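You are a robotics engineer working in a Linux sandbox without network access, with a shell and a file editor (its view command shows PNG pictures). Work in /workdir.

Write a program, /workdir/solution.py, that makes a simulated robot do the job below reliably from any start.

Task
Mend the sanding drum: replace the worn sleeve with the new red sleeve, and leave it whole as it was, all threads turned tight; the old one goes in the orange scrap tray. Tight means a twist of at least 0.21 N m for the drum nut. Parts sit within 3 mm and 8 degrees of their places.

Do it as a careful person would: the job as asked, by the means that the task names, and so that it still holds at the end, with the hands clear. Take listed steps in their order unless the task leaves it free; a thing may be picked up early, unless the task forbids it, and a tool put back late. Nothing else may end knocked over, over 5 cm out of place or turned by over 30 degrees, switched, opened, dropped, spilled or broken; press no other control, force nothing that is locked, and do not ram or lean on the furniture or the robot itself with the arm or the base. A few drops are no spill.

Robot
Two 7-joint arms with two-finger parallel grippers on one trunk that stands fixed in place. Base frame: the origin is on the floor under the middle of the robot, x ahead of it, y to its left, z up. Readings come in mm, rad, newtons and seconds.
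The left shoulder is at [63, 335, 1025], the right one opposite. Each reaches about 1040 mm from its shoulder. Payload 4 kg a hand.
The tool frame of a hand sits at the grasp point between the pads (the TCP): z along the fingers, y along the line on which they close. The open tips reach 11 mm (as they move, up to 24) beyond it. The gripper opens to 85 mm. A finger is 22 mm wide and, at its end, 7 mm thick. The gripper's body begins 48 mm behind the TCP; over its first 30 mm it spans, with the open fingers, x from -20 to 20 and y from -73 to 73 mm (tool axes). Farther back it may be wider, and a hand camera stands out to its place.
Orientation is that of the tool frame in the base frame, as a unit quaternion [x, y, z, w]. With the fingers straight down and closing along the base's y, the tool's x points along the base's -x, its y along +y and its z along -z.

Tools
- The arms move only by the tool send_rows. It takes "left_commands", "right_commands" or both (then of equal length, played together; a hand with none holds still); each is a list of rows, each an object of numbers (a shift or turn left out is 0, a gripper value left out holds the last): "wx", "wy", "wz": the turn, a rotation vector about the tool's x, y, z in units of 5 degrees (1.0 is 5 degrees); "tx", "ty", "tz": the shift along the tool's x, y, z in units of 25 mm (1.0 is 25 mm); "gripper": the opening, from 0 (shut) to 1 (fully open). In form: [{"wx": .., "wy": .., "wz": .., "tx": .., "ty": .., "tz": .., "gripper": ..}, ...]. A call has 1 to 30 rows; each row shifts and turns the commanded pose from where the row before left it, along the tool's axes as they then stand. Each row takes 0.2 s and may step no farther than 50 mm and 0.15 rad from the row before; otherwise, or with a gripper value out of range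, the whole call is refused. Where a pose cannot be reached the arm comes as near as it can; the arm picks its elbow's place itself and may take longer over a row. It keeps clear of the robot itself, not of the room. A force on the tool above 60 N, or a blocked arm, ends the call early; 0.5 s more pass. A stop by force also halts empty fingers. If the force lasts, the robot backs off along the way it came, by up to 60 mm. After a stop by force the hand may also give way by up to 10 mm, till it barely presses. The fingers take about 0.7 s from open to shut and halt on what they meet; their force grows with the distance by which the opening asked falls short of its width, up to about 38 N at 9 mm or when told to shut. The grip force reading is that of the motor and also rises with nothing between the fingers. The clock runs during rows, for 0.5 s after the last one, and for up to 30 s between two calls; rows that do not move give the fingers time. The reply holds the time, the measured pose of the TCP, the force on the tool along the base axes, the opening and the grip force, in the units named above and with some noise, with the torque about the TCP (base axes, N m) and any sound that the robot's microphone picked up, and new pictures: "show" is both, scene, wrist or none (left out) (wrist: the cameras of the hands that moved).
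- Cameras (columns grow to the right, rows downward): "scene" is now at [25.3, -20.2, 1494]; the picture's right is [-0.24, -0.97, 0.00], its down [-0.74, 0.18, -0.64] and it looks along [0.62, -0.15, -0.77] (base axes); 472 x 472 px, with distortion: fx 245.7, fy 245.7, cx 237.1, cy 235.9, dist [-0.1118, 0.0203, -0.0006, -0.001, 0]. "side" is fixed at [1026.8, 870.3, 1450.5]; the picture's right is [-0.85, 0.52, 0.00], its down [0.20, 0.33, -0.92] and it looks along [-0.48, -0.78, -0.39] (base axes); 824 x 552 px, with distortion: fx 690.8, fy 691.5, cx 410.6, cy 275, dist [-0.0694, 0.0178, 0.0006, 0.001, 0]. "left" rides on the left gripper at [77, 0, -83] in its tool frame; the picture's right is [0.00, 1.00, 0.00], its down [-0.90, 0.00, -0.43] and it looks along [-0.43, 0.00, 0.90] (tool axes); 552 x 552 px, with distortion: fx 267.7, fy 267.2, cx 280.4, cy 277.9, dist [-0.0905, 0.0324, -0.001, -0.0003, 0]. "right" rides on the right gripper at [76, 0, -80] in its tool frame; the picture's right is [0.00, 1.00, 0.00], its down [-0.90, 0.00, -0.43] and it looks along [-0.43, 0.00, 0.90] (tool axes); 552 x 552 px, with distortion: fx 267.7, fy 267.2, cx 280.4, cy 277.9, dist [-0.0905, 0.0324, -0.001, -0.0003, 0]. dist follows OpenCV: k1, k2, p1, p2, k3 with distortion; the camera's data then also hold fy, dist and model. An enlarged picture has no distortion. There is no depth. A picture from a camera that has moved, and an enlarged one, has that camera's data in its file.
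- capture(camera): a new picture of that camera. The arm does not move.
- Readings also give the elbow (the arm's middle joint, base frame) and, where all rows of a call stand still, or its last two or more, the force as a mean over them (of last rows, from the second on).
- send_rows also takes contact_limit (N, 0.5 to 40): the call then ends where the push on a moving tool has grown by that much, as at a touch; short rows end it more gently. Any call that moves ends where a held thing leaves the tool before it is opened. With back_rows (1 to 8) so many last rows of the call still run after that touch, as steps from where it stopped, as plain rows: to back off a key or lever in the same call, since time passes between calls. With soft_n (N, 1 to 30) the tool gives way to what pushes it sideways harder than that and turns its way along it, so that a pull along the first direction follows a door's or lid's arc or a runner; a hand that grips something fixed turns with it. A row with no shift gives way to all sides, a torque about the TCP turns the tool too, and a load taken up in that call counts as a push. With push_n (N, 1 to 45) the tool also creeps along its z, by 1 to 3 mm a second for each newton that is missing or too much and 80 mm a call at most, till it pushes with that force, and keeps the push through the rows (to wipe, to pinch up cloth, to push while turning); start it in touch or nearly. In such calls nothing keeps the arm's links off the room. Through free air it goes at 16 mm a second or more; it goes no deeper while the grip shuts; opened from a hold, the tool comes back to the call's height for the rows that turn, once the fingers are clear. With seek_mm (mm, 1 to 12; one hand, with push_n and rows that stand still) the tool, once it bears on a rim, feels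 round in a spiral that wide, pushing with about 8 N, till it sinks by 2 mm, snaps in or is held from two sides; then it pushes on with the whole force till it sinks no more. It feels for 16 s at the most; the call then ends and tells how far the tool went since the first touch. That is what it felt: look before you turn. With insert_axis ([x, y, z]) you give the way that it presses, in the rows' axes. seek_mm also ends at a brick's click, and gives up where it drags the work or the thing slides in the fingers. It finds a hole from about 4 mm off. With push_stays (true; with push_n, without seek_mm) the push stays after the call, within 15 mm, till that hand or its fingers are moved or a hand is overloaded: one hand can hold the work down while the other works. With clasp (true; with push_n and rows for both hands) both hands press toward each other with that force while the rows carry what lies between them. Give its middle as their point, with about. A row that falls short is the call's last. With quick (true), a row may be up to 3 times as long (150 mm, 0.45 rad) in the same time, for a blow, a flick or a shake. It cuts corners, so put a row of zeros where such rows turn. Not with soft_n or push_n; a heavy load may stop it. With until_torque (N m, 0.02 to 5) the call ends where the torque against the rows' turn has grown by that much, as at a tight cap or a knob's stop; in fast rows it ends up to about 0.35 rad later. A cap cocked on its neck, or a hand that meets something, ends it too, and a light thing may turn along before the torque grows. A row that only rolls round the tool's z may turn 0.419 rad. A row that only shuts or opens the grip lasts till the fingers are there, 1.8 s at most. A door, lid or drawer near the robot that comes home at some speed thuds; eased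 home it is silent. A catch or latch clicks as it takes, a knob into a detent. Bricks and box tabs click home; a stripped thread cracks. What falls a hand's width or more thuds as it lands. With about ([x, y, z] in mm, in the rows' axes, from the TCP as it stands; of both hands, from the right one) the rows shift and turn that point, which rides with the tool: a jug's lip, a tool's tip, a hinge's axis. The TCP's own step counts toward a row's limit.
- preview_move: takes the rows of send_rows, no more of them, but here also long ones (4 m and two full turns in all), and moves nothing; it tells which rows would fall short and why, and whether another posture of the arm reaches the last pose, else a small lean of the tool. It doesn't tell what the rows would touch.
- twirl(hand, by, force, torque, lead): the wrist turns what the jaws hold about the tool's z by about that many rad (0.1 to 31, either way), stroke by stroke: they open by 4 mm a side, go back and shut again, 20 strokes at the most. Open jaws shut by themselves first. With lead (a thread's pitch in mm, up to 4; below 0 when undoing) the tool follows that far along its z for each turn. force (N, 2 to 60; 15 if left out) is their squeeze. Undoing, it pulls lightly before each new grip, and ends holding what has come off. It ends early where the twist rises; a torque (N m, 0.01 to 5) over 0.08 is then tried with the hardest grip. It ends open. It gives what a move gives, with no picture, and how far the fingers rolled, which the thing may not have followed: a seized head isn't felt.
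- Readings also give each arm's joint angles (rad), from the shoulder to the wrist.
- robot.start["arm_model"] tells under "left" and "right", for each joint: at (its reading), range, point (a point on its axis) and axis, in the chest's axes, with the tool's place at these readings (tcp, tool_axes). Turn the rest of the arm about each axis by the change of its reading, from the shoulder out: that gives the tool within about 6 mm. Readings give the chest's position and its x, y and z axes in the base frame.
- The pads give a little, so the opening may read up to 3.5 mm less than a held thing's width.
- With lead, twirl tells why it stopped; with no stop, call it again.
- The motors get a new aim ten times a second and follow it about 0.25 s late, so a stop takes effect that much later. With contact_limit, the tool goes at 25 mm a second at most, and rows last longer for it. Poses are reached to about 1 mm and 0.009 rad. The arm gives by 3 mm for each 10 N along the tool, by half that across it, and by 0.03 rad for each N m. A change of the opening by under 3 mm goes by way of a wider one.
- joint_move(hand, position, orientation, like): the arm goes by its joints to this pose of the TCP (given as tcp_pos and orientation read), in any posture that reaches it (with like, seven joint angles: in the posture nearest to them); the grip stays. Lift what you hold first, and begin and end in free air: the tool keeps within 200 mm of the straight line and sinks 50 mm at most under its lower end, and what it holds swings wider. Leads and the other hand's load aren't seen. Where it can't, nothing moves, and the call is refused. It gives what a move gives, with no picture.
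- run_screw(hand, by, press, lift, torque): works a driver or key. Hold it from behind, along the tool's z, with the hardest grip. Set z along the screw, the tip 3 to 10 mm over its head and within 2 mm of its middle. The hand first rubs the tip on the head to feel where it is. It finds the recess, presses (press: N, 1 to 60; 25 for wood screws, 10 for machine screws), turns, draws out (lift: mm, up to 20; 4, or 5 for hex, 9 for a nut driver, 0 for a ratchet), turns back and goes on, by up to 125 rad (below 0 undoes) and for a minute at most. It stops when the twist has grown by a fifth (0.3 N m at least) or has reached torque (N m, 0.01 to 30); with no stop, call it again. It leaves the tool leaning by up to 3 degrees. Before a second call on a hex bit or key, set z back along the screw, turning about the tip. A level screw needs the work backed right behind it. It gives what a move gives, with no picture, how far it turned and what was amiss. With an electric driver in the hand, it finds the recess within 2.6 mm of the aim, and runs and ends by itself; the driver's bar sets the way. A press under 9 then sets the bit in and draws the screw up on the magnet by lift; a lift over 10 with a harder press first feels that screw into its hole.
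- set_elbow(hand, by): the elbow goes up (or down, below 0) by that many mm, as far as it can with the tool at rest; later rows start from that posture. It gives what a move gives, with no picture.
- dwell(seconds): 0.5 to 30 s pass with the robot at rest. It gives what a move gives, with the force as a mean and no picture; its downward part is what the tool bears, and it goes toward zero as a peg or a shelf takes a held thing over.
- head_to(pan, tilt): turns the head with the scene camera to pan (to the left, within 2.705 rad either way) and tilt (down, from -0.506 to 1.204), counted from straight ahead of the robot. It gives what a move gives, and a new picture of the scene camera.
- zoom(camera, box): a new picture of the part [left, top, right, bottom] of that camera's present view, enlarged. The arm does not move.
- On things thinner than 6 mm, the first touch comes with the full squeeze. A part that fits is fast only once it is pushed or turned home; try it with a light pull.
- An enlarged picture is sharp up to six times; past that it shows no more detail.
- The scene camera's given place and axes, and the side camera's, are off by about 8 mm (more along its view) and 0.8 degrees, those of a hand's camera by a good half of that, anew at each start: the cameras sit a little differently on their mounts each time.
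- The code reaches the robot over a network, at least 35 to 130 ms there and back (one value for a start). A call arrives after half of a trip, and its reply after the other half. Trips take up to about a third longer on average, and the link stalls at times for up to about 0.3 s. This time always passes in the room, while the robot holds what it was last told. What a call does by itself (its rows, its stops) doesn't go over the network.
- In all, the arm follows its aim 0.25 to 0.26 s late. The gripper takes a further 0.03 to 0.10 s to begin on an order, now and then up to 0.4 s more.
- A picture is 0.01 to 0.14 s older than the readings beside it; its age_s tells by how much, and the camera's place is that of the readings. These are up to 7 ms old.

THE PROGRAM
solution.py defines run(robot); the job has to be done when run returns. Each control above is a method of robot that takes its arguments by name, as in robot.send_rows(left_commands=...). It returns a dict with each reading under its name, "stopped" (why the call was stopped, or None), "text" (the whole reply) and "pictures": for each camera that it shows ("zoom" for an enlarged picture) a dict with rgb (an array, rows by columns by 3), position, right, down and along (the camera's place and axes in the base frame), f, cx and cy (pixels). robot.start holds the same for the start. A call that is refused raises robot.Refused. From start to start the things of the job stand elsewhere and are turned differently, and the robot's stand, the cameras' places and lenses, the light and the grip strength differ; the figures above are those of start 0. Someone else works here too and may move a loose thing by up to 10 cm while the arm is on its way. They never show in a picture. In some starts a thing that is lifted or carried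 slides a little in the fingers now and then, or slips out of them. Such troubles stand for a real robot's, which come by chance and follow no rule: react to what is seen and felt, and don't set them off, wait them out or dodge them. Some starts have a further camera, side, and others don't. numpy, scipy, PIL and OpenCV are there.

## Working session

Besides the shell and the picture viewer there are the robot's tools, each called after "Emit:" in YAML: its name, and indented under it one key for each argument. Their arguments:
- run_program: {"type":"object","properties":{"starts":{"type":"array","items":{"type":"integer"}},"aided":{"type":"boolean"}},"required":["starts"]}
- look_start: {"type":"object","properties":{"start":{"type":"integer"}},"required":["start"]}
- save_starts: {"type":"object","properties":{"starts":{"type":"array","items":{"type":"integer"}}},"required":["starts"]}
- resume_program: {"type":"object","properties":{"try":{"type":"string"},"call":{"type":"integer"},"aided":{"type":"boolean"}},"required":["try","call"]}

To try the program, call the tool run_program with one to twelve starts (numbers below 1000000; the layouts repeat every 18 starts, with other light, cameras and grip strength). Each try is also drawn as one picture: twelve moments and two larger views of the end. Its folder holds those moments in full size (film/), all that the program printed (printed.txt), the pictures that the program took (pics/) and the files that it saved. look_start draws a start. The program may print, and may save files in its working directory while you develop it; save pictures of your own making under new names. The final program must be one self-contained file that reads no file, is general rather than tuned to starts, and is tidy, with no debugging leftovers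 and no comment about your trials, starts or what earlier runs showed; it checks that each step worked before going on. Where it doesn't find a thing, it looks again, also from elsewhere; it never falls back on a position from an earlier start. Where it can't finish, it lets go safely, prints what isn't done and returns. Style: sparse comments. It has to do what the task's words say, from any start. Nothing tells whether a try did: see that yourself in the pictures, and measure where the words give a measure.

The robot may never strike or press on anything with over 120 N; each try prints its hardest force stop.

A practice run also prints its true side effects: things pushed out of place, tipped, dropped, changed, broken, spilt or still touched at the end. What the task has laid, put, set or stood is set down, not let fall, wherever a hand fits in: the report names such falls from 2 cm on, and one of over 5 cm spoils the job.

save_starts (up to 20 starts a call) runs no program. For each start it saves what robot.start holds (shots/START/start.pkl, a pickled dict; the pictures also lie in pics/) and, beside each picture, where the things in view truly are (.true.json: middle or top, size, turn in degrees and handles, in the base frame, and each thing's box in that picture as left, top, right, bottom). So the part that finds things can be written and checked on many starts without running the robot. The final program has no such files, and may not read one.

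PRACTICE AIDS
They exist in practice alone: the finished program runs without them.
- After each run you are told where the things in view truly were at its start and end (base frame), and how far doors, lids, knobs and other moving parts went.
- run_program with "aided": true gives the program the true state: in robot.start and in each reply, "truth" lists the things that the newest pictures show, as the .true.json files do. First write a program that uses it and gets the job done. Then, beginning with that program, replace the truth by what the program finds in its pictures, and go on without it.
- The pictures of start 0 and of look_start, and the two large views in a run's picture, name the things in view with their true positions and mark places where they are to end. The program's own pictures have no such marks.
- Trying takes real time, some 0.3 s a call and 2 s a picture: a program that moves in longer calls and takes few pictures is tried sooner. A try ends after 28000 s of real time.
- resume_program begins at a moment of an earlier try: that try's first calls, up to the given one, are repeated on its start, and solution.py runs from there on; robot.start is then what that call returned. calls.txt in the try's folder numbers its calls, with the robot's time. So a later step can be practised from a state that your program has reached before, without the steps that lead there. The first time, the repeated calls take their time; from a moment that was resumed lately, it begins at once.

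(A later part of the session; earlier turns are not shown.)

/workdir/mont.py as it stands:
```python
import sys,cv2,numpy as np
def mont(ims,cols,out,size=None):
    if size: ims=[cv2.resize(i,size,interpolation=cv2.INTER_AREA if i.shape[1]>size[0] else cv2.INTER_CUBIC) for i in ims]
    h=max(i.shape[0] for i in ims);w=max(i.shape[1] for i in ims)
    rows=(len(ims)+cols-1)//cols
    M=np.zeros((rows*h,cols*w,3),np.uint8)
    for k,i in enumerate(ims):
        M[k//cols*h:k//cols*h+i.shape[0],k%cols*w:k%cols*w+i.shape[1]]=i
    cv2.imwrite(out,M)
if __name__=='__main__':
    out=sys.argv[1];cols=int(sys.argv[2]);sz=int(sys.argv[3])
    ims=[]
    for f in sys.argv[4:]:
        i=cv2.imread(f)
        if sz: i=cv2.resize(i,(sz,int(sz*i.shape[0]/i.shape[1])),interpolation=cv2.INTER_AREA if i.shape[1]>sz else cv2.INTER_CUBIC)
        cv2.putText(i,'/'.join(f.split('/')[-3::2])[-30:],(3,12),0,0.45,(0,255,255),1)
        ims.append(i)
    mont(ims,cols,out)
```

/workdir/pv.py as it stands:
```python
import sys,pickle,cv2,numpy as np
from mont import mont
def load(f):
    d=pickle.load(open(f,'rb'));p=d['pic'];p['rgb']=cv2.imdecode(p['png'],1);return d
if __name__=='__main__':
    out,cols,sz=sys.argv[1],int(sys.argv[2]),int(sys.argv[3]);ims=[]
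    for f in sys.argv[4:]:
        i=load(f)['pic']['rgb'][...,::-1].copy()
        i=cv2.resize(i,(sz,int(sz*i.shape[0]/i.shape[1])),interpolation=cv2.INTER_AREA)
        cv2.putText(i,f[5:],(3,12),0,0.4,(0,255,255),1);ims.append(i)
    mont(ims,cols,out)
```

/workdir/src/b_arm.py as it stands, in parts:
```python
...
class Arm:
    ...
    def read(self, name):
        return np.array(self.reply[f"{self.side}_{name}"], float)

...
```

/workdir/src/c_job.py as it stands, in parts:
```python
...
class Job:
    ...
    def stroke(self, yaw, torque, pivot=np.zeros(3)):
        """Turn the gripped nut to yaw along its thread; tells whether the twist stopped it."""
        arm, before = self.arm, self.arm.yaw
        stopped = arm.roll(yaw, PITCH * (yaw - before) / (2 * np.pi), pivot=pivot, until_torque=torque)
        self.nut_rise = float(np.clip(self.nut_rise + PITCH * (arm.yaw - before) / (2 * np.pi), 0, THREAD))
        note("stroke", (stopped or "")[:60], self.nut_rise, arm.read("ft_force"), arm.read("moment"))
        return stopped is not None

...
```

View /workdir/v/a.png

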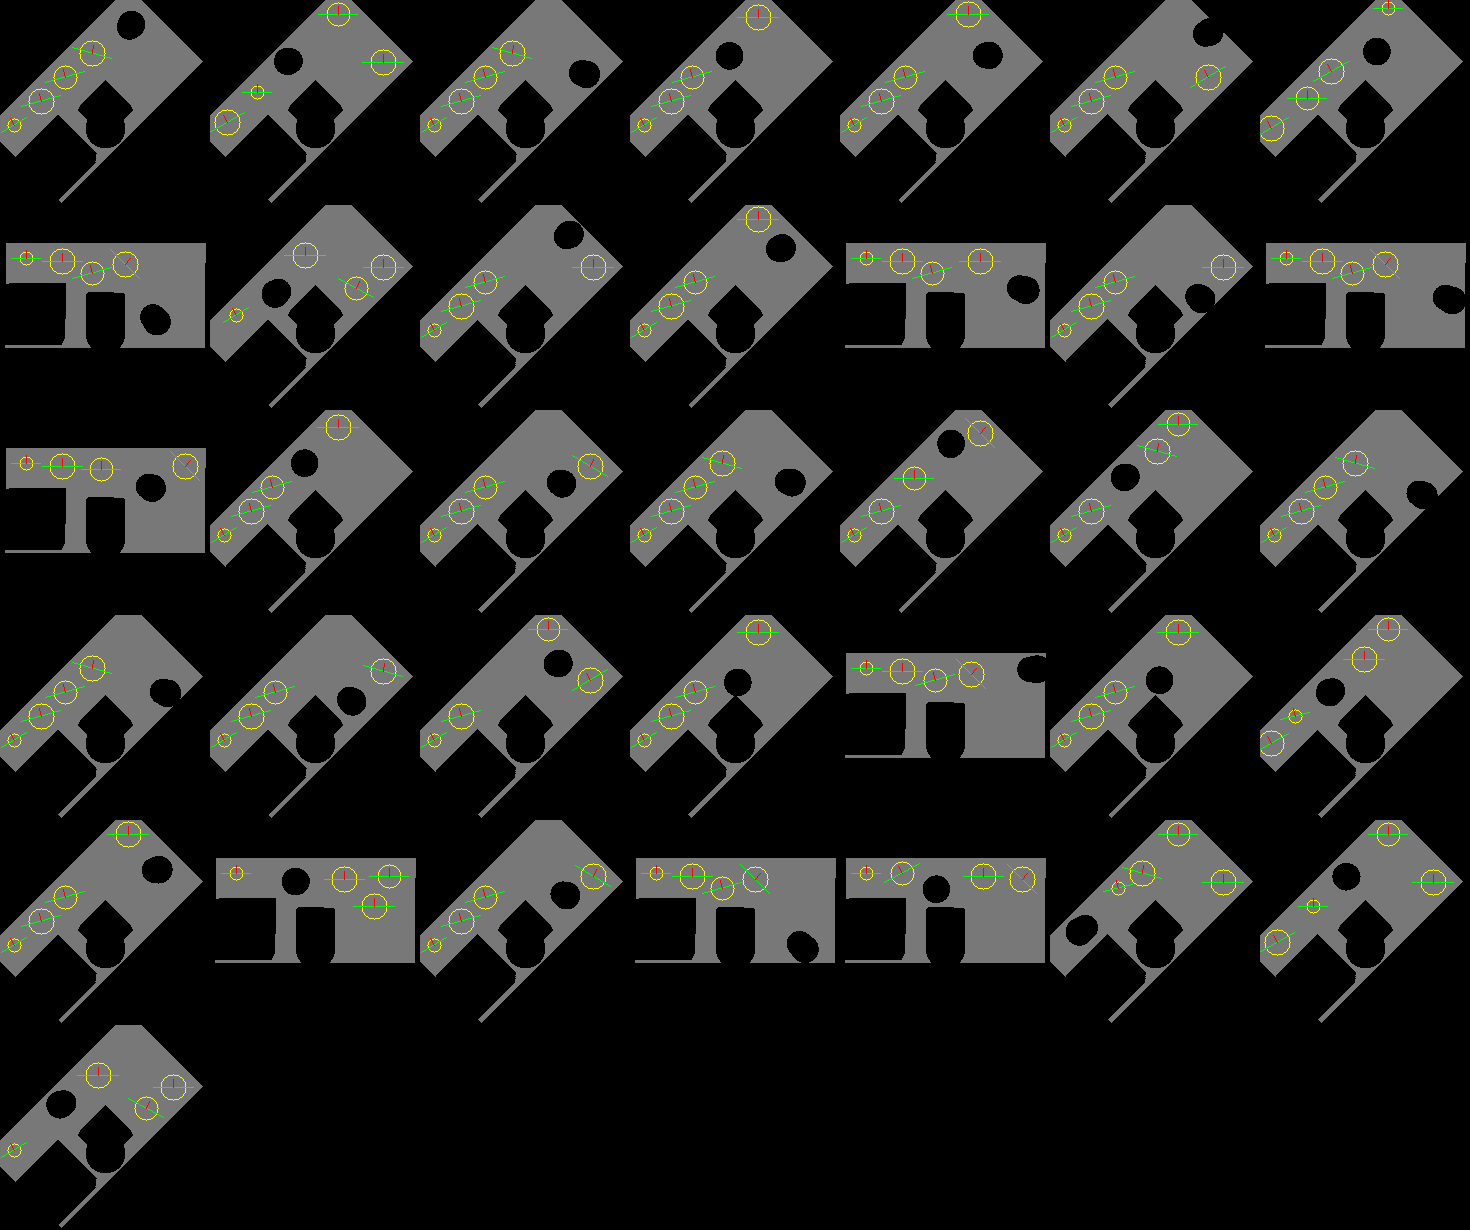

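```bash
cd /workdir && rm v/a.png; python pv.py v/a.png 4 380 runs/014_start5/p0{162,168,176,184,192,216}.pkl runs/014_start1/p0367.pkl runs/014_start9/p0331.pkl
```

```text
(no output)
```

View /workdir/v/a.png

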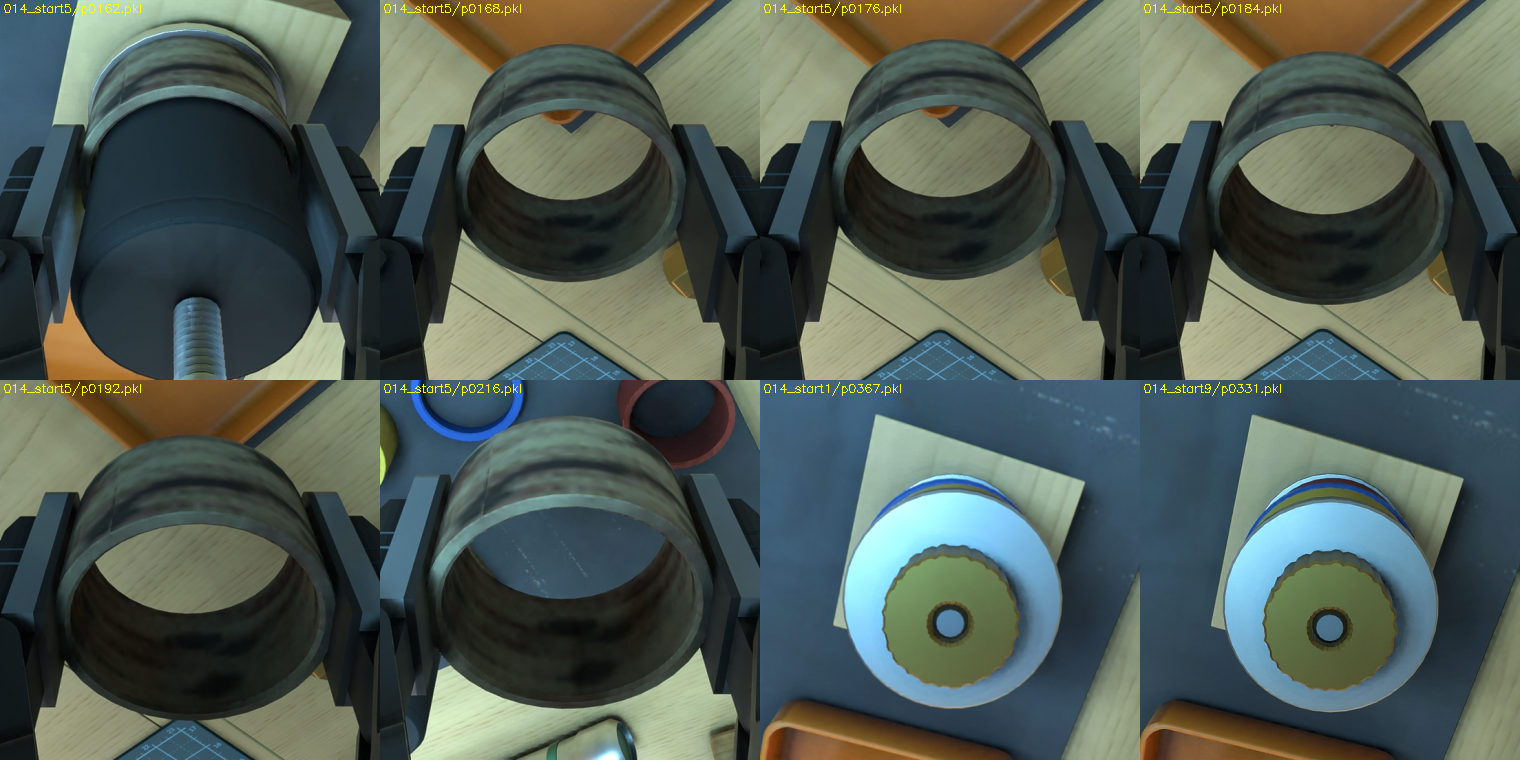

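```bash
cd /workdir && python mont.py v/a.png 3 500 runs/014_start5/f0{162,168,184}.jpg runs/014_start8/f0{305,310,334}.jpg; python - <<'EOF'
import pickle,numpy as np
np.set_printoptions(precision=2,suppress=True)
for n in (162,168,184,192):
    d=pickle.load(open(f'runs/014_start5/f{n:04d}.pkl','rb'));p=pickle.load(open(f'runs/014_start5/p{n:04d}.pkl','rb'))
    print(n,d['hand_place'],[(t['centre']) for t in p['truth'] if 'worn' in t['name']])
    for r,top,ax,m,j in d['fits']: print('   ',top,np.degrees(ax),round(m,2))
EOF
```

```text
162 [512.33 -81.57 885.38] [[512.0, -82.0, 862.0]]
    [512.17 -81.59 875.29] [-0.81  0.53 57.29] 0.72
    [511.27 -80.85 876.33] [ 1.16 -0.93 57.28] 0.7
    [512.43 -81.82 873.5 ] [ 1.98 -0.68 57.26] 0.71
    [514.48 -83.59 869.08] [ 2.92  2.48 57.17] 0.66
168 [ 607.24 -177.16  981.6 ] [[607.0, -177.0, 964.0]]
    [ 608.84 -176.8   970.44] [-4.45  0.94 57.11] 0.83
    [ 609.39 -177.24  972.2 ] [ 0.56  0.32 57.29] 0.82
    [ 611.11 -177.33  969.02] [ 1.32 -0.05 57.28] 0.74
    [ 613.99 -177.92  960.78] [-2.99 -0.83 57.21] 0.72
184 [ 609.68 -178.2   982.05] [[610.0, -178.0, 971.0]]
    [ 612.45 -177.2   969.67] [-3.97  3.25 57.06] 0.63
    [ 604.26 -179.83  969.96] [-3.07  1.86 57.18] 0.72
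    [ 617.56 -178.49  964.87] [-5.32 -0.   57.05] 0.74
    [ 619.34 -178.91  961.64] [-4.8   1.85 57.06] 0.72
192 [ 610.57 -177.41  980.93] [[611.0, -177.0, 976.0]]
    [ 619.12 -177.26  963.49] [-3.61  4.26 57.03] 0.66
    [ 624.25 -176.3   962.48] [-2.59  2.42 57.19] 0.71
    [ 625.96 -174.85  958.71] [-5.14  1.9  57.04] 0.66
    [ 628.14 -176.21  954.3 ] [-5.63  2.29 56.97] 0.66
```

View /workdir/v/a.png

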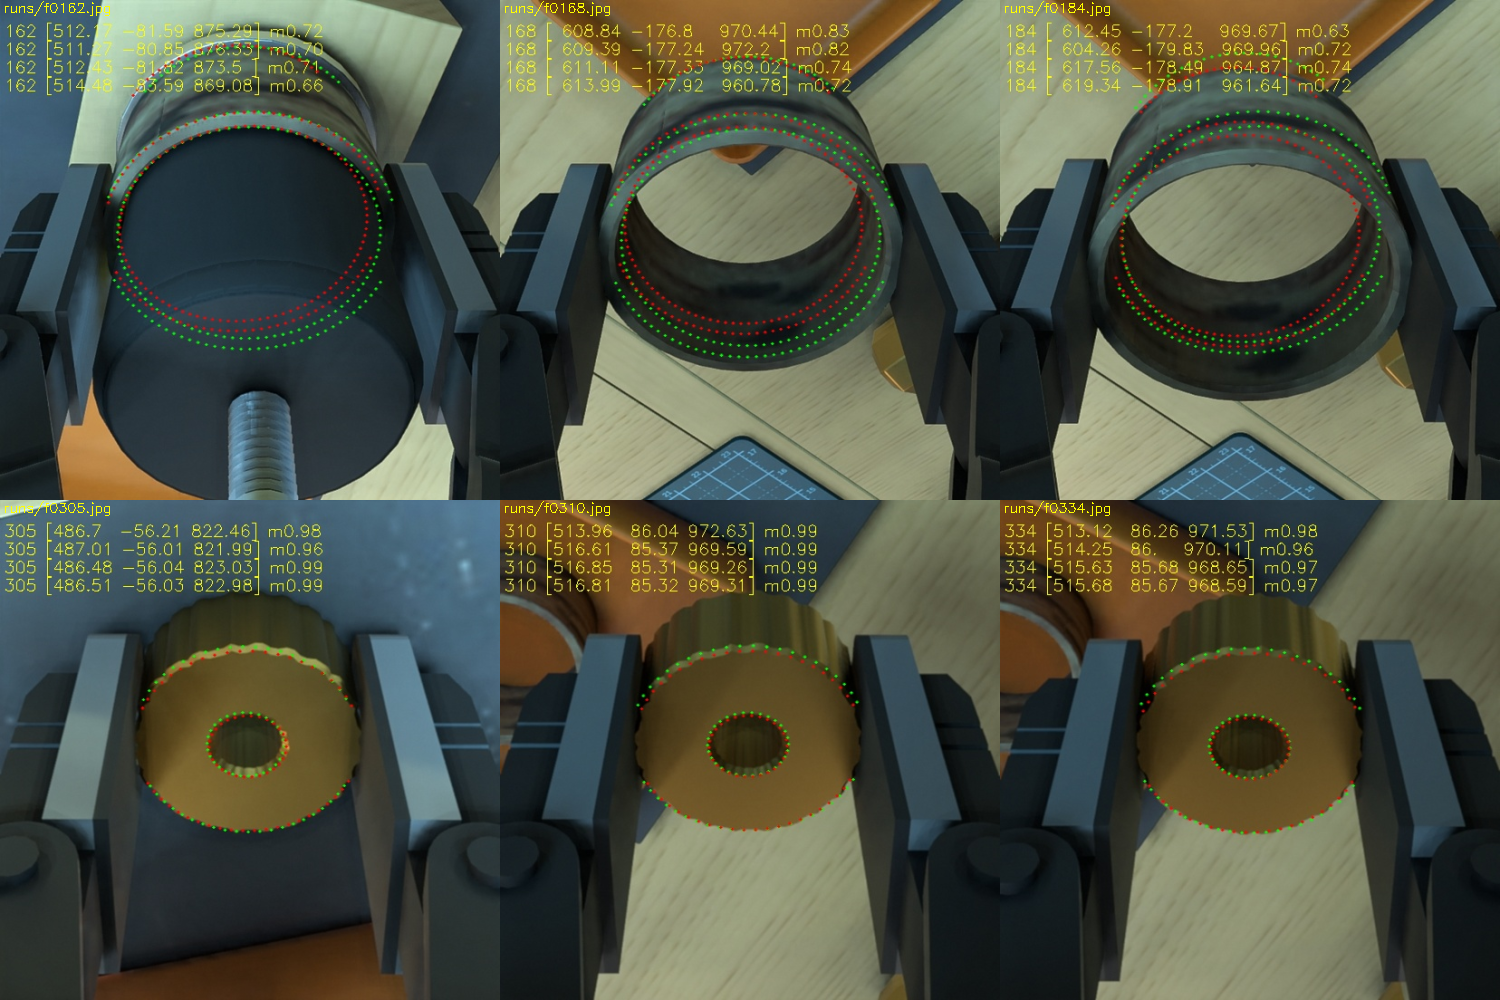

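```bash
cd /workdir && cat > slides.py <<'EOF'
import sys,glob,re,pickle,numpy as np
from scipy.spatial.transform import Rotation
np.set_printoptions(precision=1,suppress=True)
N={'drum nut':'drum nut','pressure plate':'pressure plate','yellow sleeve':'yellow sleeve','parting ring':'blue parting ring','worn sleeve':'worn sleeve','red sleeve':'new red sleeve'}
def records(run):
    log=open(run+'/log.txt').read();part=None
    for l in log.splitlines():
        m=re.match(r'\[(\d+) \d+s\] >> (grip|reference|in hand|TROUBLE) ?(.*)',l)
        if not m: continue
        if m[2]=='grip': part=m[3].split(' [')[0];continue
        if m[2]=='TROUBLE':
            yield int(m[1]),'TROUBLE',m[3],None,None;continue
        d=pickle.load(open(f'{run}/p{int(m[1]):04d}.pkl','rb'));t=[x for x in d['truth'] or [] if x['name']==N[part]]
        if not t: continue
        R=Rotation.from_quat(d['reply']['right_orientation']).as_matrix()
        yield int(m[1]),m[2],part,R.T@(np.array(t[0]['centre'])-d['reply']['right_tcp_pos']),t[0].get('tilt')
if __name__=='__main__':
  for run in sys.argv[1:]:
    out=[];ref=None
    for n,kind,part,p,tilt in records(run):
        if kind=='TROUBLE':
            if 'left the' in part: out.append(f'{n}:DROP {part[4:10]}')
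        elif kind=='reference': ref=p
        elif ref is not None:
            if np.linalg.norm(p-ref)>1.5 or tilt>1: out.append(f'{n}:{part[:6]} {p-ref} t{tilt}')
            ref=p
    print(run[5:],'; '.join(out))
EOF
python slides.py runs/014_start*; sed -n '/grip pressure/,$p' runs/014_start2/log.txt | grep -E ">>|STOP|stopped in row . .right hand.: [^t]" | grep -vE "arbor|spot|regrip" | sed -n '1,200p' | grep -A40 "TROUBLE the drum nut left" | cut -c1-130
```

```text
014_start1 250:partin [ 0.1  0.5 -6.8] t0
014_start11 
014_start12 
014_start2 251:DROP pressu; 291:DROP drum n
014_start3 
014_start4 126:yellow [ 0.  -0.3 -0.2] t6; 147:DROP partin; 191:worn s [ 0.   0.1 -0. ] t9; 211:red sl [ 0.5  0.5 -0.6] t5; 232:partin [ 0.  -0.7 -0.8] t5; 254:yellow [ 0.   0.1 -0. ] t5; 276:pressu [-0.1 -0.2  0. ] t6; 297:drum n [ 0.2  0.  -0.2] t6
014_start5 168:worn s [ 0.1  0.4 -5.7] t0; 184:worn s [-0.3  0.7 -7.3] t0; 192:worn s [-0.1 -0.5 -6. ] t1
014_start6 
014_start8 107:drum n [-0.3 -0.2  2.7] t0; 269:DROP pressu
014_start9 104:pressu [-0.9  0.5 -1.1] t0
[291 441s] >> TROUBLE the drum nut left the fingers
[295 446s] >> sight drum nut [512.25  59.93 938.37] 0.279 1.663 False
[296 446s] >> sight drum nut [509.75  71.16 930.97] 0.382 -2.221 False
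[299 447s] >> sight drum nut [482.91 -56.95 812.97] 0.963 4.277 True
[299 447s] >> found drum nut [482.91 -56.95 812.97]
[301 450s] >> sight drum nut [483.74 -53.31 812.97] 0.739 6.318 False
[301 450s] >> TROUBLE the drum nut is not where it was
[304 454s] >> sight drum nut [512.62  60.91 938.37] 0.261 2.884 False
[305 454s] >> sight drum nut [509.77  71.16 930.97] 0.397 -2.009 False
[308 455s] >> sight drum nut [482.98 -56.74 812.97] 0.998 4.552 True
[308 455s] >> found drum nut [482.98 -56.74 812.97]
[310 458s] >> sight drum nut [482.94 -53.04 812.97] 0.744 7.215 False
[310 458s] >> TROUBLE the drum nut is not where it was
[313 462s] >> sight drum nut [512.12  59.84 938.37] 0.299 1.994 False
[314 462s] >> sight drum nut [509.67  71.2  930.97] 0.368 -1.609 False
[317 463s] >> sight drum nut [479.99 -52.22 823.97] 0.986 0.031 True
[317 463s] >> found drum nut [479.99 -52.22 823.97]
[319 466s] >> sight drum nut [480.13 -52.42 823.97] 0.985 0.334 True
[321 468s] >> sight drum nut [480.36 -52.06 823.97] 0.974 1.356 True
[325 472s] >> grip drum nut [-1.16  0.16  0.82] 29.4 [ 0.7 -0.6 -0.2]
[326 472s] >> reference [ 2.58  0.07 -3.65] [ -2.25   0.55 -57.24] 0.985
[331 478s] >> in hand [ 2.64  0.09 -3.74] 0.272 [-1.88 -0.14  0.05] 0.995
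[331 478s] >> slid
[334 482s] >> over 0 [ 0.55 -0.14  4.12]
[335 483s] >> seated drum nut [ 0.65 -0.04  8.72] [ 0.7 -0.3 -0.2]
[336 485s] >> seated drum nut [0.65 0.06 8.72] [ 0.1 -0.1  1. ]
[337 487s] >> seated drum nut [0.65 0.06 8.72] [ 0.7 -0.4  0.2]
[340 490s] >> over 1.500 [ 0.4  -0.02  3.02]
[341 491s] >> seated drum nut [-0.3   0.28  6.92] [-0.3  0.  -0.8]
[343 494s] >> seated drum nut [-0.   -0.22  3.72] [-0.1 -0.1  1.2]
[344 495s] >> seated drum nut [-0.1  -0.12  3.72] [-0.2 -0.1  0.4]
[347 498s] >> over -1.500 [ 0.2  -0.05  3.82]
[348 500s] >> seated drum nut [0.3  0.15 8.52] [ 0.5 -0.5  0.3]
[349 501s] >> seated drum nut [0.4  0.25 8.62] [0.9 0.  0.9]
[350 503s] >> seated drum nut [0.4  0.15 8.52] [ 0.2 -0.3  0.5]
[353 506s] >> over 3 [-0.25  0.69  2.62]
[355 508s] >> seated drum nut [ 0.05 -0.11  3.52] [0.4 0.1 0. ]
[356 510s] >> seated drum nut [ 0.05 -0.11  3.52] [ 0.3 -0.3  0.3]
[357 512s] >> seated drum nut [ 0.05 -0.11  3.52] [ 0.3 -0.2  1. ]
[360 515s] >> over -3 [0.35 0.44 3.72]
[361 516s] >> seated drum nut [0.45 0.64 8.52] [-0.8  1.3  0.9]
```

```bash
cd /workdir && for s in 2 4 8; do echo == $s; grep -B4 -A9 "left the fingers" runs/014_start$s/log.txt | grep -vE "sight|F\[.*g0\.[0-9]" | sed 's/send_rows//;s/M\[[^]]*\]//;s/q7 [-0-9.]*//' | cut -c1-260; done
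```

```text
== 2
[249 389s] zoom  |pressure plate [534.0, -104.0, 814.0] t0 y-174.0
[249 389s] >> reference [-0.33 -0.3  -0.22] [  0.97  -0.79 -57.27] 0.934
[250 391s]  2r  [533.0, -104.0, 843.3] F[-0.3, -0.5, 0.0]  w51.6 g44.6   
[251 393s]  7r  [534.2, -104.0, 974.0] F[-1.0, 0.4, 1.0]  w0.0 g36.2  stopped in row 7 (right hand): the held thing left the tool; the commanded pose is now the 
[251 393s] >> TROUBLE the pressure plate left the fingers
[252 394s]  1r  [534.3, -104.1, 981.3] F[-0.6, 0.1, -0.2]  w0.0 g36.2   
[255 399s] zoom  |pressure plate [532.0, -102.0, 814.0] t0 y-171.0
[256 399s] zoom 
[258 401s] capture 
--
[289 438s] zoom 
[289 438s] >> reference [ 1.28  0.06 -1.94] [ -0.72  -0.49 -57.29] 0.985
[290 439s]  2r  [480.1, -43.4, 848.1] F[0.0, 0.2, -1.1]  w29.9 g45.3   
[291 441s]  7r  [479.6, -43.4, 979.4] F[0.4, 0.3, 0.8]  w0.0 g28.8  stopped in row 7 (right hand): the held thing left the tool; the commanded pose is now the 
[291 441s] >> TROUBLE the drum nut left the fingers
[292 442s]  1r  [479.5, -43.5, 981.5] F[0.0, 0.6, -0.2]  w0.0 g28.9   
[295 446s] zoom  |drum nut [480.0, -52.0, 817.0] t0 y-120.0
[296 446s] zoom 
[298 447s] capture 
== 4
[145 287s]  6r  [576.0, -59.8, 980.2] F[0.2, -0.7, -0.1]  w54.1 g33.8   
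[146 287s] zoom  |blue parting ring [576.0, -60.0, 963.0] t0 y171.0 |worn sleeve [654.0, -11.0, 862.0] t0 y139.0 |drum arbor [654.0, -11.0, 870.0] t0 y139.0
[146 287s] >> in hand [0.2  0.16 0.11] 0.276 [ 0.34 -0.13 -0.  ] 0.895
[147 290s]  6r  [573.8, -61.4, 868.2] F[-0.1, -0.1, -0.3]  w0.1 g26.9  stopped in row 6 (right hand): the held thing left the tool; the commanded pose is now the ['heard: thud']
[147 290s] >> TROUBLE the parting ring left the fingers
[148 292s]  4r  [572.9, -59.4, 980.4] F[-1.1, 0.0, 0.2]  w0.1 g27.5   
[151 296s] zoom  |blue parting ring [574.0, -62.0, 814.0] t0 y151.0
[152 296s] zoom 
[154 298s] capture 
== 8
[267 455s] zoom 
[267 455s] >> reference [ 0.86 -0.18 -1.42] [  0.14  -0.3  -57.29] 0.951
[268 456s]  2r  [300.5, 143.6, 843.3] F[0.5, 0.8, -0.7]  w52.0 g43.6   
[269 459s]  7r  [300.1, 142.8, 981.1] F[0.4, 0.7, 0.3]  w0.0 g34.3  stopped in row 7 (right hand): the held thing left the tool; the commanded pose is now the 
[269 459s] >> TROUBLE the pressure plate left the fingers
[272 463s] zoom  |pressure plate [300.0, 153.0, 814.0] t0 y155.0
[273 463s] zoom 
[275 465s] capture 
[276 465s] zoom 
```

```bash
cd /workdir && python - <<'EOF'
import re,pickle,numpy as np
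from scipy.spatial.transform import Rotation
for s in (1,4,6,8,9,11,12):
    run=f'runs/014_start{s}';L=open(run+'/log.txt').read()
    n=int(re.findall(r'\[(\d+) \d+s\] >> in hand',L)[-1])
    d=pickle.load(open(f'{run}/p{n:04d}.pkl','rb'));y=[t['yaw'] for t in d['truth'] if t['name']=='drum nut']
    tail=L[L.index(f'[{n} '):]
    arb=re.findall(r'drum arbor \[[^]]*\] t\d+ y(-?[\d.]+)',L[:L.index(f'[{n+1} ')])[-1]
    rises=re.findall(r'>> stroke.*? (\d\.\d+) \[',tail)
    q=re.findall(r"(\d+)r \{'until_torque': ([\d.]+)\}.*q7 (-?[\d.]+)",tail)
    print(s,'nut',y,'arbor',arb,'q7',d['reply']['right_joint angles'][6],q[0],q[-1],len(q),rises[-2:],re.findall(r'>> pull (.*)',tail))
EOF
grep -E "in hand|slid|seated part" runs/014_start1/log.txt | sed -n '8,12p' | cut -c1-140
```

```text
1 nut [-131.0] arbor 140.0 q7 2.028 ('3', '0.2', '2.051') ('14', '0.14', '-1.007') 8 ['0.736', '0.000'] ['0.000 -5.300']
4 nut [-124.0] arbor 139.0 q7 2.302 ('2', '0.2', '2.384') ('14', '0.14', '-0.918') 8 ['0.673', '0.000'] ['0.100 -5.800']
6 nut [-132.0] arbor 137.0 q7 1.73 ('3', '0.2', '1.778') ('14', '0.14', '-0.997') 8 ['0.787', '0.000'] ['0.200 -6.700']
8 nut [-149.0] arbor 135.0 q7 1.824 ('3', '0.2', '1.897') ('14', '0.14', '-0.867') 8 ['0.762', '0.000'] ['0.100 -5.900']
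9 nut [-124.0] arbor 140.0 q7 1.887 ('3', '0.2', '1.957') ('14', '0.14', '-0.86') 8 ['0.746', '0.000'] ['0.000 -3.200']
11 nut [173.0] arbor 94.0 q7 1.312 ('5', '0.2', '1.328') ('14', '0.14', '-0.857') 8 ['0.882', '0.000'] ['0.100 -6.200']
12 nut [-138.0] arbor 136.0 q7 1.679 ('4', '0.2', '1.695') ('14', '0.14', '-0.714') 8 ['0.799', '0.000'] ['0.000 -6.200']
[256 410s] >> seated parting ring [-0.11 -0.38 -2.9 ] [-0.2  0.3 -0.1]
[272 428s] >> in hand [ 0.06 -0.04 -0.05] 0.047 [-0.08 -0.1   0.  ] 0.887
[294 457s] >> in hand [-0.1  -0.01  0.13] 0.006 [ 0.01 -0.22  0.  ] 0.968
[315 481s] >> in hand [-0.64 -0.05  2.01] 0.779 [ 0.6  -0.77  0.01] 0.981
[315 481s] >> slid
```

```bash
cd /workdir && ls && wc -l src/* && cat build.py && cat src/a_vision.py
```

```text
build.py
lib0.py
lib1.py
mont.py
off.py
pics
pm.py
pv.py
runs
shots
slides.py
solution.py
src
start0
t1.py
t2.py
t3.py
t4.py
t5.py
t6.py
truth.py
v
x_prof.py
  313 src/a_vision.py
  215 src/b_arm.py
  640 src/c_job.py
   84 src/z_dev.py
 1252 total
import sys,re
s=''.join(open(f'src/{n}.py').read() for n in ('a_vision','b_arm','c_job'))
if 'final' in sys.argv:
    s=''.join(l for l in s.splitlines(True) if not re.match(r'\s*note\(',l))
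else:
    s+=open('src/z_dev.py').read()
    for a in sys.argv[1:]: s+=open(a).read()
open('solution.py','w').write(s)
compile(s,'solution.py','exec')
print(len(s.splitlines()),'lines')
"""Replace the worn sleeve of the sanding drum with the new red one.

Lengths are in mm, in the base frame. A part's place is the middle of its top face.
"""
from dataclasses import dataclass

import cv2
import numpy as np
from scipy.optimize import least_squares
from scipy.spatial.transform import Rotation

UP = np.array([0.0, 0.0, 1.0])


@dataclass(frozen=True)
class Part:
    name: str
    width: float
    height: float
    depth: float  # of the finger tips under its top
    seat: float  # of its foot over the board, on the drum
    entry: float  # over the board, where its bore meets the arbor
    rims: tuple  # radius, height, half of the visible arc in degrees (below 0: the far side)
    colour: tuple = None  # from hue, to hue, least saturation


# Heights over the board.
TABLE, TRAY_FLOOR, TRAY_RIM, BLOCK, CORE, STUD, DRUM = -11.0, 4.0, 28.0, 30.0, 98.0, 119.2, 121.0
TRAY_SIDE, BLOCK_RADIUS, PITCH, THREAD = 110.0, 51.0, 1.25, 7.4
TIGHT = 0.21
BLUISH = (180, 245, 0.15)

SLEEVE_RIMS = ((25.3, 0, 180), (22.6, 0, 180), (25.5, -25.7, 50))
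NUT = Part("drum nut", 30, 14, 11.3, 107, STUD, ((14.6, -0.3, 180), (5.0, 0, 180)), (20, 130, 0.1))
PLATE = Part("pressure plate", 52, 8, 6.5, 99, STUD, ((25.8, -0.3, 180), (5.0, 0, 180)))
YELLOW = Part("yellow sleeve", 51, 26, 11, 73, CORE, SLEEVE_RIMS, (33, 105, 0.22))
RING = Part("parting ring", 54, 8, 6.8, 65, CORE, ((26.8, 0, 180), (22.7, 0, 180)), (207, 250, 0.52))
WORN = Part("worn sleeve", 51, 26, 11, 39, CORE, SLEEVE_RIMS)
RED = Part("red sleeve", 51, 26, 11, 39, CORE, SLEEVE_RIMS, (-60, 18, 0.11))
NUT_ON_DRUM = NUT.rims + ((2.9, -1.7, 180),)
DRUM_TOP = NUT_ON_DRUM + ((25.8, -14.3, 130),)
STUD_TIP = ((2.9, 0, 180), (3.9, -1.0, -80))


class Trouble(Exception):
    """A step did not work."""


def turn(vector):
    return Rotation.from_rotvec(vector).as_matrix()


def unit(vector):
    return vector / max(np.linalg.norm(vector), 1e-9)


def at(point, z):
    return np.array([point[0], point[1], z], float)


def gap(a, b):
    return float(np.hypot(a[0] - b[0], a[1] - b[1]))


def circle(centre, radius, count=24):
    angles = np.arange(count) * 2 * np.pi / count
    return centre + radius * np.stack([np.cos(angles), np.sin(angles), 0 * angles], -1)


class View:
    """A picture with its camera; mount and bias correct the camera's given place and axes."""

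    def __init__(self, picture, mount=np.zeros(6), bias=np.zeros(3)):
        self.picture, self.rgb = picture, picture["rgb"]
        axes = np.column_stack([picture[k] for k in ("right", "down", "along")])
        self.place = np.asarray(picture["position"], float) - bias + axes @ mount[:3]
        self.axes = axes @ turn(mount[3:])
        self.f = np.array([picture["f"], picture.get("fy", picture["f"])])
        self.middle = np.array([picture["cx"], picture["cy"]])
        self.dist = np.asarray(picture.get("dist", np.zeros(5)), float)
        self.tone = cv2.GaussianBlur(np.sqrt(self.rgb.astype(np.float32) + 4), (0, 0), 0.8)
        self.hidden = np.zeros(self.rgb.shape[:2], np.float32)

    def pixel(self, points):
        q = (np.asarray(points) - self.place) @ self.axes
        depth = np.maximum(q[..., 2], 1e-3)
        x, y = q[..., 0] / depth, q[..., 1] / depth
        r2 = np.minimum(x * x + y * y, 4.0)
        k1, k2, p1, p2, k3 = self.dist
        k = 1 + r2 * (k1 + r2 * (k2 + r2 * k3))
        x, y = (x * k + 2 * p1 * x * y + p2 * (r2 + 2 * x * x),
                y * k + 2 * p2 * x * y + p1 * (r2 + 2 * y * y))
        return np.stack([x, y], -1) * self.f + self.middle

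    def ray(self, pixel):
        raw = (np.asarray(pixel, float) - self.middle) / self.f
        x, y = cv2.undistortPoints(raw.reshape(1, 1, 2), np.eye(3), self.dist).ravel()
        return unit(self.axes @ [x, y, 1.0])

    def on_level(self, point, z):
        """Where the line of sight through point meets the level z."""
        return self.place + (point - self.place) * (z - self.place[2]) / (point[2] - self.place[2])

    def scale(self, point):
        return self.f[0] / max((point - self.place) @ self.axes[:, 2], 20.0)

    def sample(self, image, pixels):
        pixels = np.clip(pixels, -9, 9999).astype(np.float32)
        if pixels.ndim == 2:
            return self.sample(image, pixels[None])[0]
        return cv2.remap(image, pixels[..., 0], pixels[..., 1], cv2.INTER_LINEAR,
                         borderMode=cv2.BORDER_REPLICATE)

    def hide(self, points):
        hull = cv2.convexHull(np.clip(self.pixel(points), -9999, 9999).astype(np.int32))
        cv2.fillConvexPoly(self.hidden, hull, 1.0)

    def shows(self, pixels):
        inside = np.all((pixels > 2) & (pixels < np.array(self.rgb.shape[1::-1]) - 3), axis=-1)
        return inside & (self.sample(self.hidden, pixels) < 0.5)

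    def colours(self, points):
        return self.sample(self.rgb, self.pixel(points))


def has_colour(rgb, colour):
    flat = cv2.cvtColor(np.float32(rgb).reshape(-1, 1, 3) / 255, cv2.COLOR_RGB2HSV)
    hue, saturation, value = np.moveaxis(flat.reshape(np.shape(rgb)), -1, 0)
    return ((hue - colour[0]) % 360 <= colour[1] - colour[0]) & (saturation > colour[2]) & (value > 0.1)


def level_grid(centre, half, step):
    ticks = np.arange(-round(half / step), round(half / step) + 1) * step
    x, y = np.meshgrid(ticks, ticks, indexing="ij")
    return np.stack([x, y, 0 * x], -1) + centre


def rim_points(rims, top, axis, eye, jaws=None):
    """Points on the visible arcs of coaxial rims, and their outward directions."""
    near = unit((eye - top) - axis * ((eye - top) @ axis) + 1e-6)
    across = np.cross(axis, near)
    points, outward = [], []
    for radius, height, arc in rims:
        count = int(np.clip(radius * abs(arc) / 45, abs(arc) / 6, 96))
        angles = np.radians(arc) * ((np.arange(count) + 0.5) * 2 / count - 1) + np.pi * (arc < 0)
        ways = np.outer(np.cos(angles), near) + np.outer(np.sin(angles), across)
        if jaws is not None:
            ways = ways[np.abs(ways @ jaws) * radius < rims[0][0] - 1.2]
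        points.append(top + axis * height + ways * radius)
        outward.append(ways)
    return np.concatenate(points), np.concatenate(outward)


def spot_rims(view, rims, guess, half, count=1):
    """The places on guess's level, up to half away, where the rims match the edges best."""
    step = max(0.3, 1.0 / view.scale(guess), half / 260)
    margin = max(r[0] for r in rims) * 1.15 + max(abs(r[1]) for r in rims) + 3
    grid = level_grid(guess, half + margin, step)
    pixels = view.pixel(grid)
    flat = cv2.GaussianBlur(view.sample(view.tone, pixels), (0, 0), 0.9)
    gx, gy = np.gradient(flat, axis=(0, 1))
    xx, xy, yy = (gx * gx).sum(-1), (gx * gy).sum(-1), (gy * gy).sum(-1)
    weight = view.shows(pixels) / (xx + yy + 0.012)

    points, outward = rim_points(rims, guess, UP, view.place)
    shrink = (view.place[2] - guess[2]) / (view.place[2] - points[:, 2:])
    offsets = (view.place + (points - view.place) * shrink - guess)[:, :2]
    n = int(margin / step)
    cells = tuple(np.clip(np.round(offsets / step).astype(int) + n, 0, 2 * n).T)
    score = 0
    for field, value in ((xx - yy, outward[:, 0] ** 2 - outward[:, 1] ** 2),
                         (2 * xy, 2 * outward[:, 0] * outward[:, 1])):
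        kernel = np.zeros((2 * n + 1, 2 * n + 1), np.float32)
        np.add.at(kernel, cells, value / len(points))
        score = score + cv2.filter2D(np.float32(field * weight), -1, kernel,
                                     borderType=cv2.BORDER_CONSTANT)
    score[np.abs(grid - guess).max(-1) > half] = -1
    found = []
    for _ in range(count):
        cell = np.unravel_index(score.argmax(), score.shape)
        found.append((float(score[cell]), grid[cell].copy()))
        cv2.circle(score, (int(cell[1]), int(cell[0])), int(6 / step) + 1, -1, -1)
    return found


def best(candidates):
    return max(candidates, key=lambda candidate: candidate[0])


@dataclass
class Fit:
    top: np.ndarray
    axis: np.ndarray
    match: float


def edges_near(view, points, tangents, window):
    """The nearest strong edge across each rim point: its pixel, direction and weight."""
    pixels = view.pixel(points)
    tangent = view.pixel(points + 0.1 * tangents) - pixels
    tangent /= np.linalg.norm(tangent, axis=1, keepdims=True) + 1e-9
    normal = tangent[:, ::-1] * [1, -1]
    steps = np.arange(-np.ceil(window) - 2, np.ceil(window) + 2.1, 0.5)
    line = pixels[:, None] + steps[None, :, None] * normal[:, None]
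    profile = sum(view.sample(view.tone, line + s * tangent[:, None]) for s in (-1.5, 0, 1.5)) / 3
    slope = np.linalg.norm(profile[:, 3:] - profile[:, :-3], axis=-1) / 1.5
    steps = steps[1:-4] + 0.75
    left, mid, right = slope[:, :-2], slope[:, 1:-1], slope[:, 2:]
    merit = np.sqrt(mid) * (mid >= left) * (mid >= right) * np.exp(-(steps / window) ** 2)
    peak = (np.arange(len(points)), merit.argmax(1))
    bend = np.minimum(left[peak] - 2 * mid[peak] + right[peak], -1e-6)
    shift = steps[peak[1]] + np.clip(0.25 * (left[peak] - right[peak]) / bend, -0.5, 0.5)
    weight = mid[peak] ** 2 / (mid[peak] ** 2 + 0.005) * (merit[peak] > 0) * view.shows(pixels)
    return pixels + shift[:, None] * normal, normal, weight


def fit_rims(view, rims, top, axis=UP, free=2, jaws=None, windows=(1.6, 1.0, 0.6, 0.5)):
    """Refine a part's pose on its edges. free: 2 (level place), 3 (height too), 5 (tilt too)."""
    scale = view.scale(top)
    for window in windows:
        points, outward = rim_points(rims, top, axis, view.place, jaws)
        pixels, normal, weight = edges_near(view, points, np.cross(axis, outward),
                                            max(window * scale, 1.2))
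        side = unit(np.cross(axis, [0.31, 0.52, 0.8]))

        def change(v):
            v = np.r_[v, np.zeros(5 - free)]
            return v[:3], turn((v[3] * side + v[4] * np.cross(axis, side)) / 25)

        def miss(v):
            shift, lean = change(v)
            moved = view.pixel((points - top) @ lean.T + top + shift)
            return ((moved - pixels) * normal).sum(1) / scale

        solved = least_squares(lambda v: np.r_[miss(v) * weight, 0.02 * v], np.zeros(free),
                               loss="cauchy", f_scale=max(window / 3, 0.4 / scale), max_nfev=12).x
        close = np.abs(miss(solved)) < max(0.45, 0.9 / scale)
        shift, lean = change(solved)
        top, axis = top + shift, lean @ axis
    return Fit(top, axis, float(np.mean(close * weight)))


def looks_like(view, part, top, axis=UP):
    middle = (part.rims[0][0] + part.rims[1][0]) / 2
    face = view.colours(rim_points([(middle, 0, 180)], top, axis, view.place)[0])
    if part.colour:
        return np.mean(has_colour(face, part.colour) | (part is NUT) & (face.min(-1) > 215)) > 0.5
    return all(np.mean(has_colour(face, (*other.colour[:2], 0.6))) < 0.5 for other in (YELLOW, RING))


def band_shows(view, part, drum, saturation):
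    """The share of the part's colour on the near side of its place on the drum."""
    band = rim_points([(part.width / 2, part.seat + part.height / 2, 45)], drum, UP, view.place)[0]
    return np.mean(has_colour(view.colours(band), (*part.colour[:2], saturation)))


def spot_drum(view):
    """The top of the whole drum in a wide view, told by its rims and its coloured bands."""
    found = []
    ahead = view.place + view.ray(view.middle - [0, 60])
    for drop in np.geomspace(130, 520, 30):
        middle = view.on_level(ahead, view.place[2] - drop)
        for score, top in spot_rims(view, DRUM_TOP, middle, drop, 3):
            bands = [band_shows(view, part, top - UP * DRUM, 0.4) for part in (YELLOW, RING)]
            if score > 0.4 and bands[0] > 0.4:
                found.append((score + 0.1 * sum(bands), top))
    return best(found)[1] if found else None


def square(centre, side, angle, count=9):
    edge = np.array([[side / 2, t, 0] for t in np.linspace(-side / 2, side / 2, count)[1:]])
    return centre + np.concatenate([edge @ turn(UP * (angle + k * np.pi / 2)).T for k in range(4)])


def spot_tray(view, guess, half):
    """A score, the middle of the tray's rim and its turn: a square much redder than what lies around."""
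    step = 2.0
    grid = level_grid(guess, half + TRAY_SIDE, step)
    pixels = view.pixel(grid)
    rgb = np.float32(view.sample(view.rgb, pixels)) + 20
    shown = np.float32(view.shows(pixels))
    warm = shown * np.clip(np.log(rgb[..., 0] / rgb[..., 1]) * 5, 0, 1)
    cells = level_grid(np.zeros(3), 0.85 * TRAY_SIDE, step)

    def mean(band, least):
        kernel = np.float32(band / band.sum())
        return cv2.filter2D(warm, -1, kernel) / np.maximum(cv2.filter2D(shown, -1, kernel), least)

    found = []
    for angle in np.radians(np.arange(0, 90, 5)):
        out = np.abs(cells @ turn(UP * angle)).max(-1) - TRAY_SIDE / 2
        score = mean((out > -18) & (out < 0), 0.6) - mean((out > 1) & (out < 12), 0.3)
        cell = np.unravel_index(score.argmax(), score.shape)
        found.append((score[cell], grid[cell].copy(), angle))
    return best(found)


def bare_board(view, drum):
    """Points on the board's level, and how far around each of them the bare board shows."""
    step = 2.0
    grid = level_grid(drum, 230, step)
    pixels = view.pixel(grid)
    rgb = cv2.GaussianBlur(np.float32(view.sample(view.rgb, pixels)), (0, 0), 1.0)
    bluish = view.shows(pixels) & has_colour(rgb, BLUISH)
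    near = np.linalg.norm(grid - drum, axis=-1) < 140
    if not (bluish & near).any():
        return grid, np.zeros(bluish.shape)
    shade = np.log(rgb + 4) - np.log(np.median(rgb[bluish & near], axis=0) + 4)
    alike = (np.abs(shade[..., 1:] - shade[..., :1]) < [0.25, 0.42]).all(-1) & (shade[..., 0] < 0.6)
    bare = cv2.morphologyEx(np.uint8(bluish & alike), cv2.MORPH_CLOSE, np.ones((2, 2)))
    patches = cv2.connectedComponents(bare)[1]
    bare = np.pad(bare * np.isin(patches, patches[near]), 1)
    return grid, step * cv2.distanceTransform(bare, cv2.DIST_L2, 5)[1:-1, 1:-1]
```

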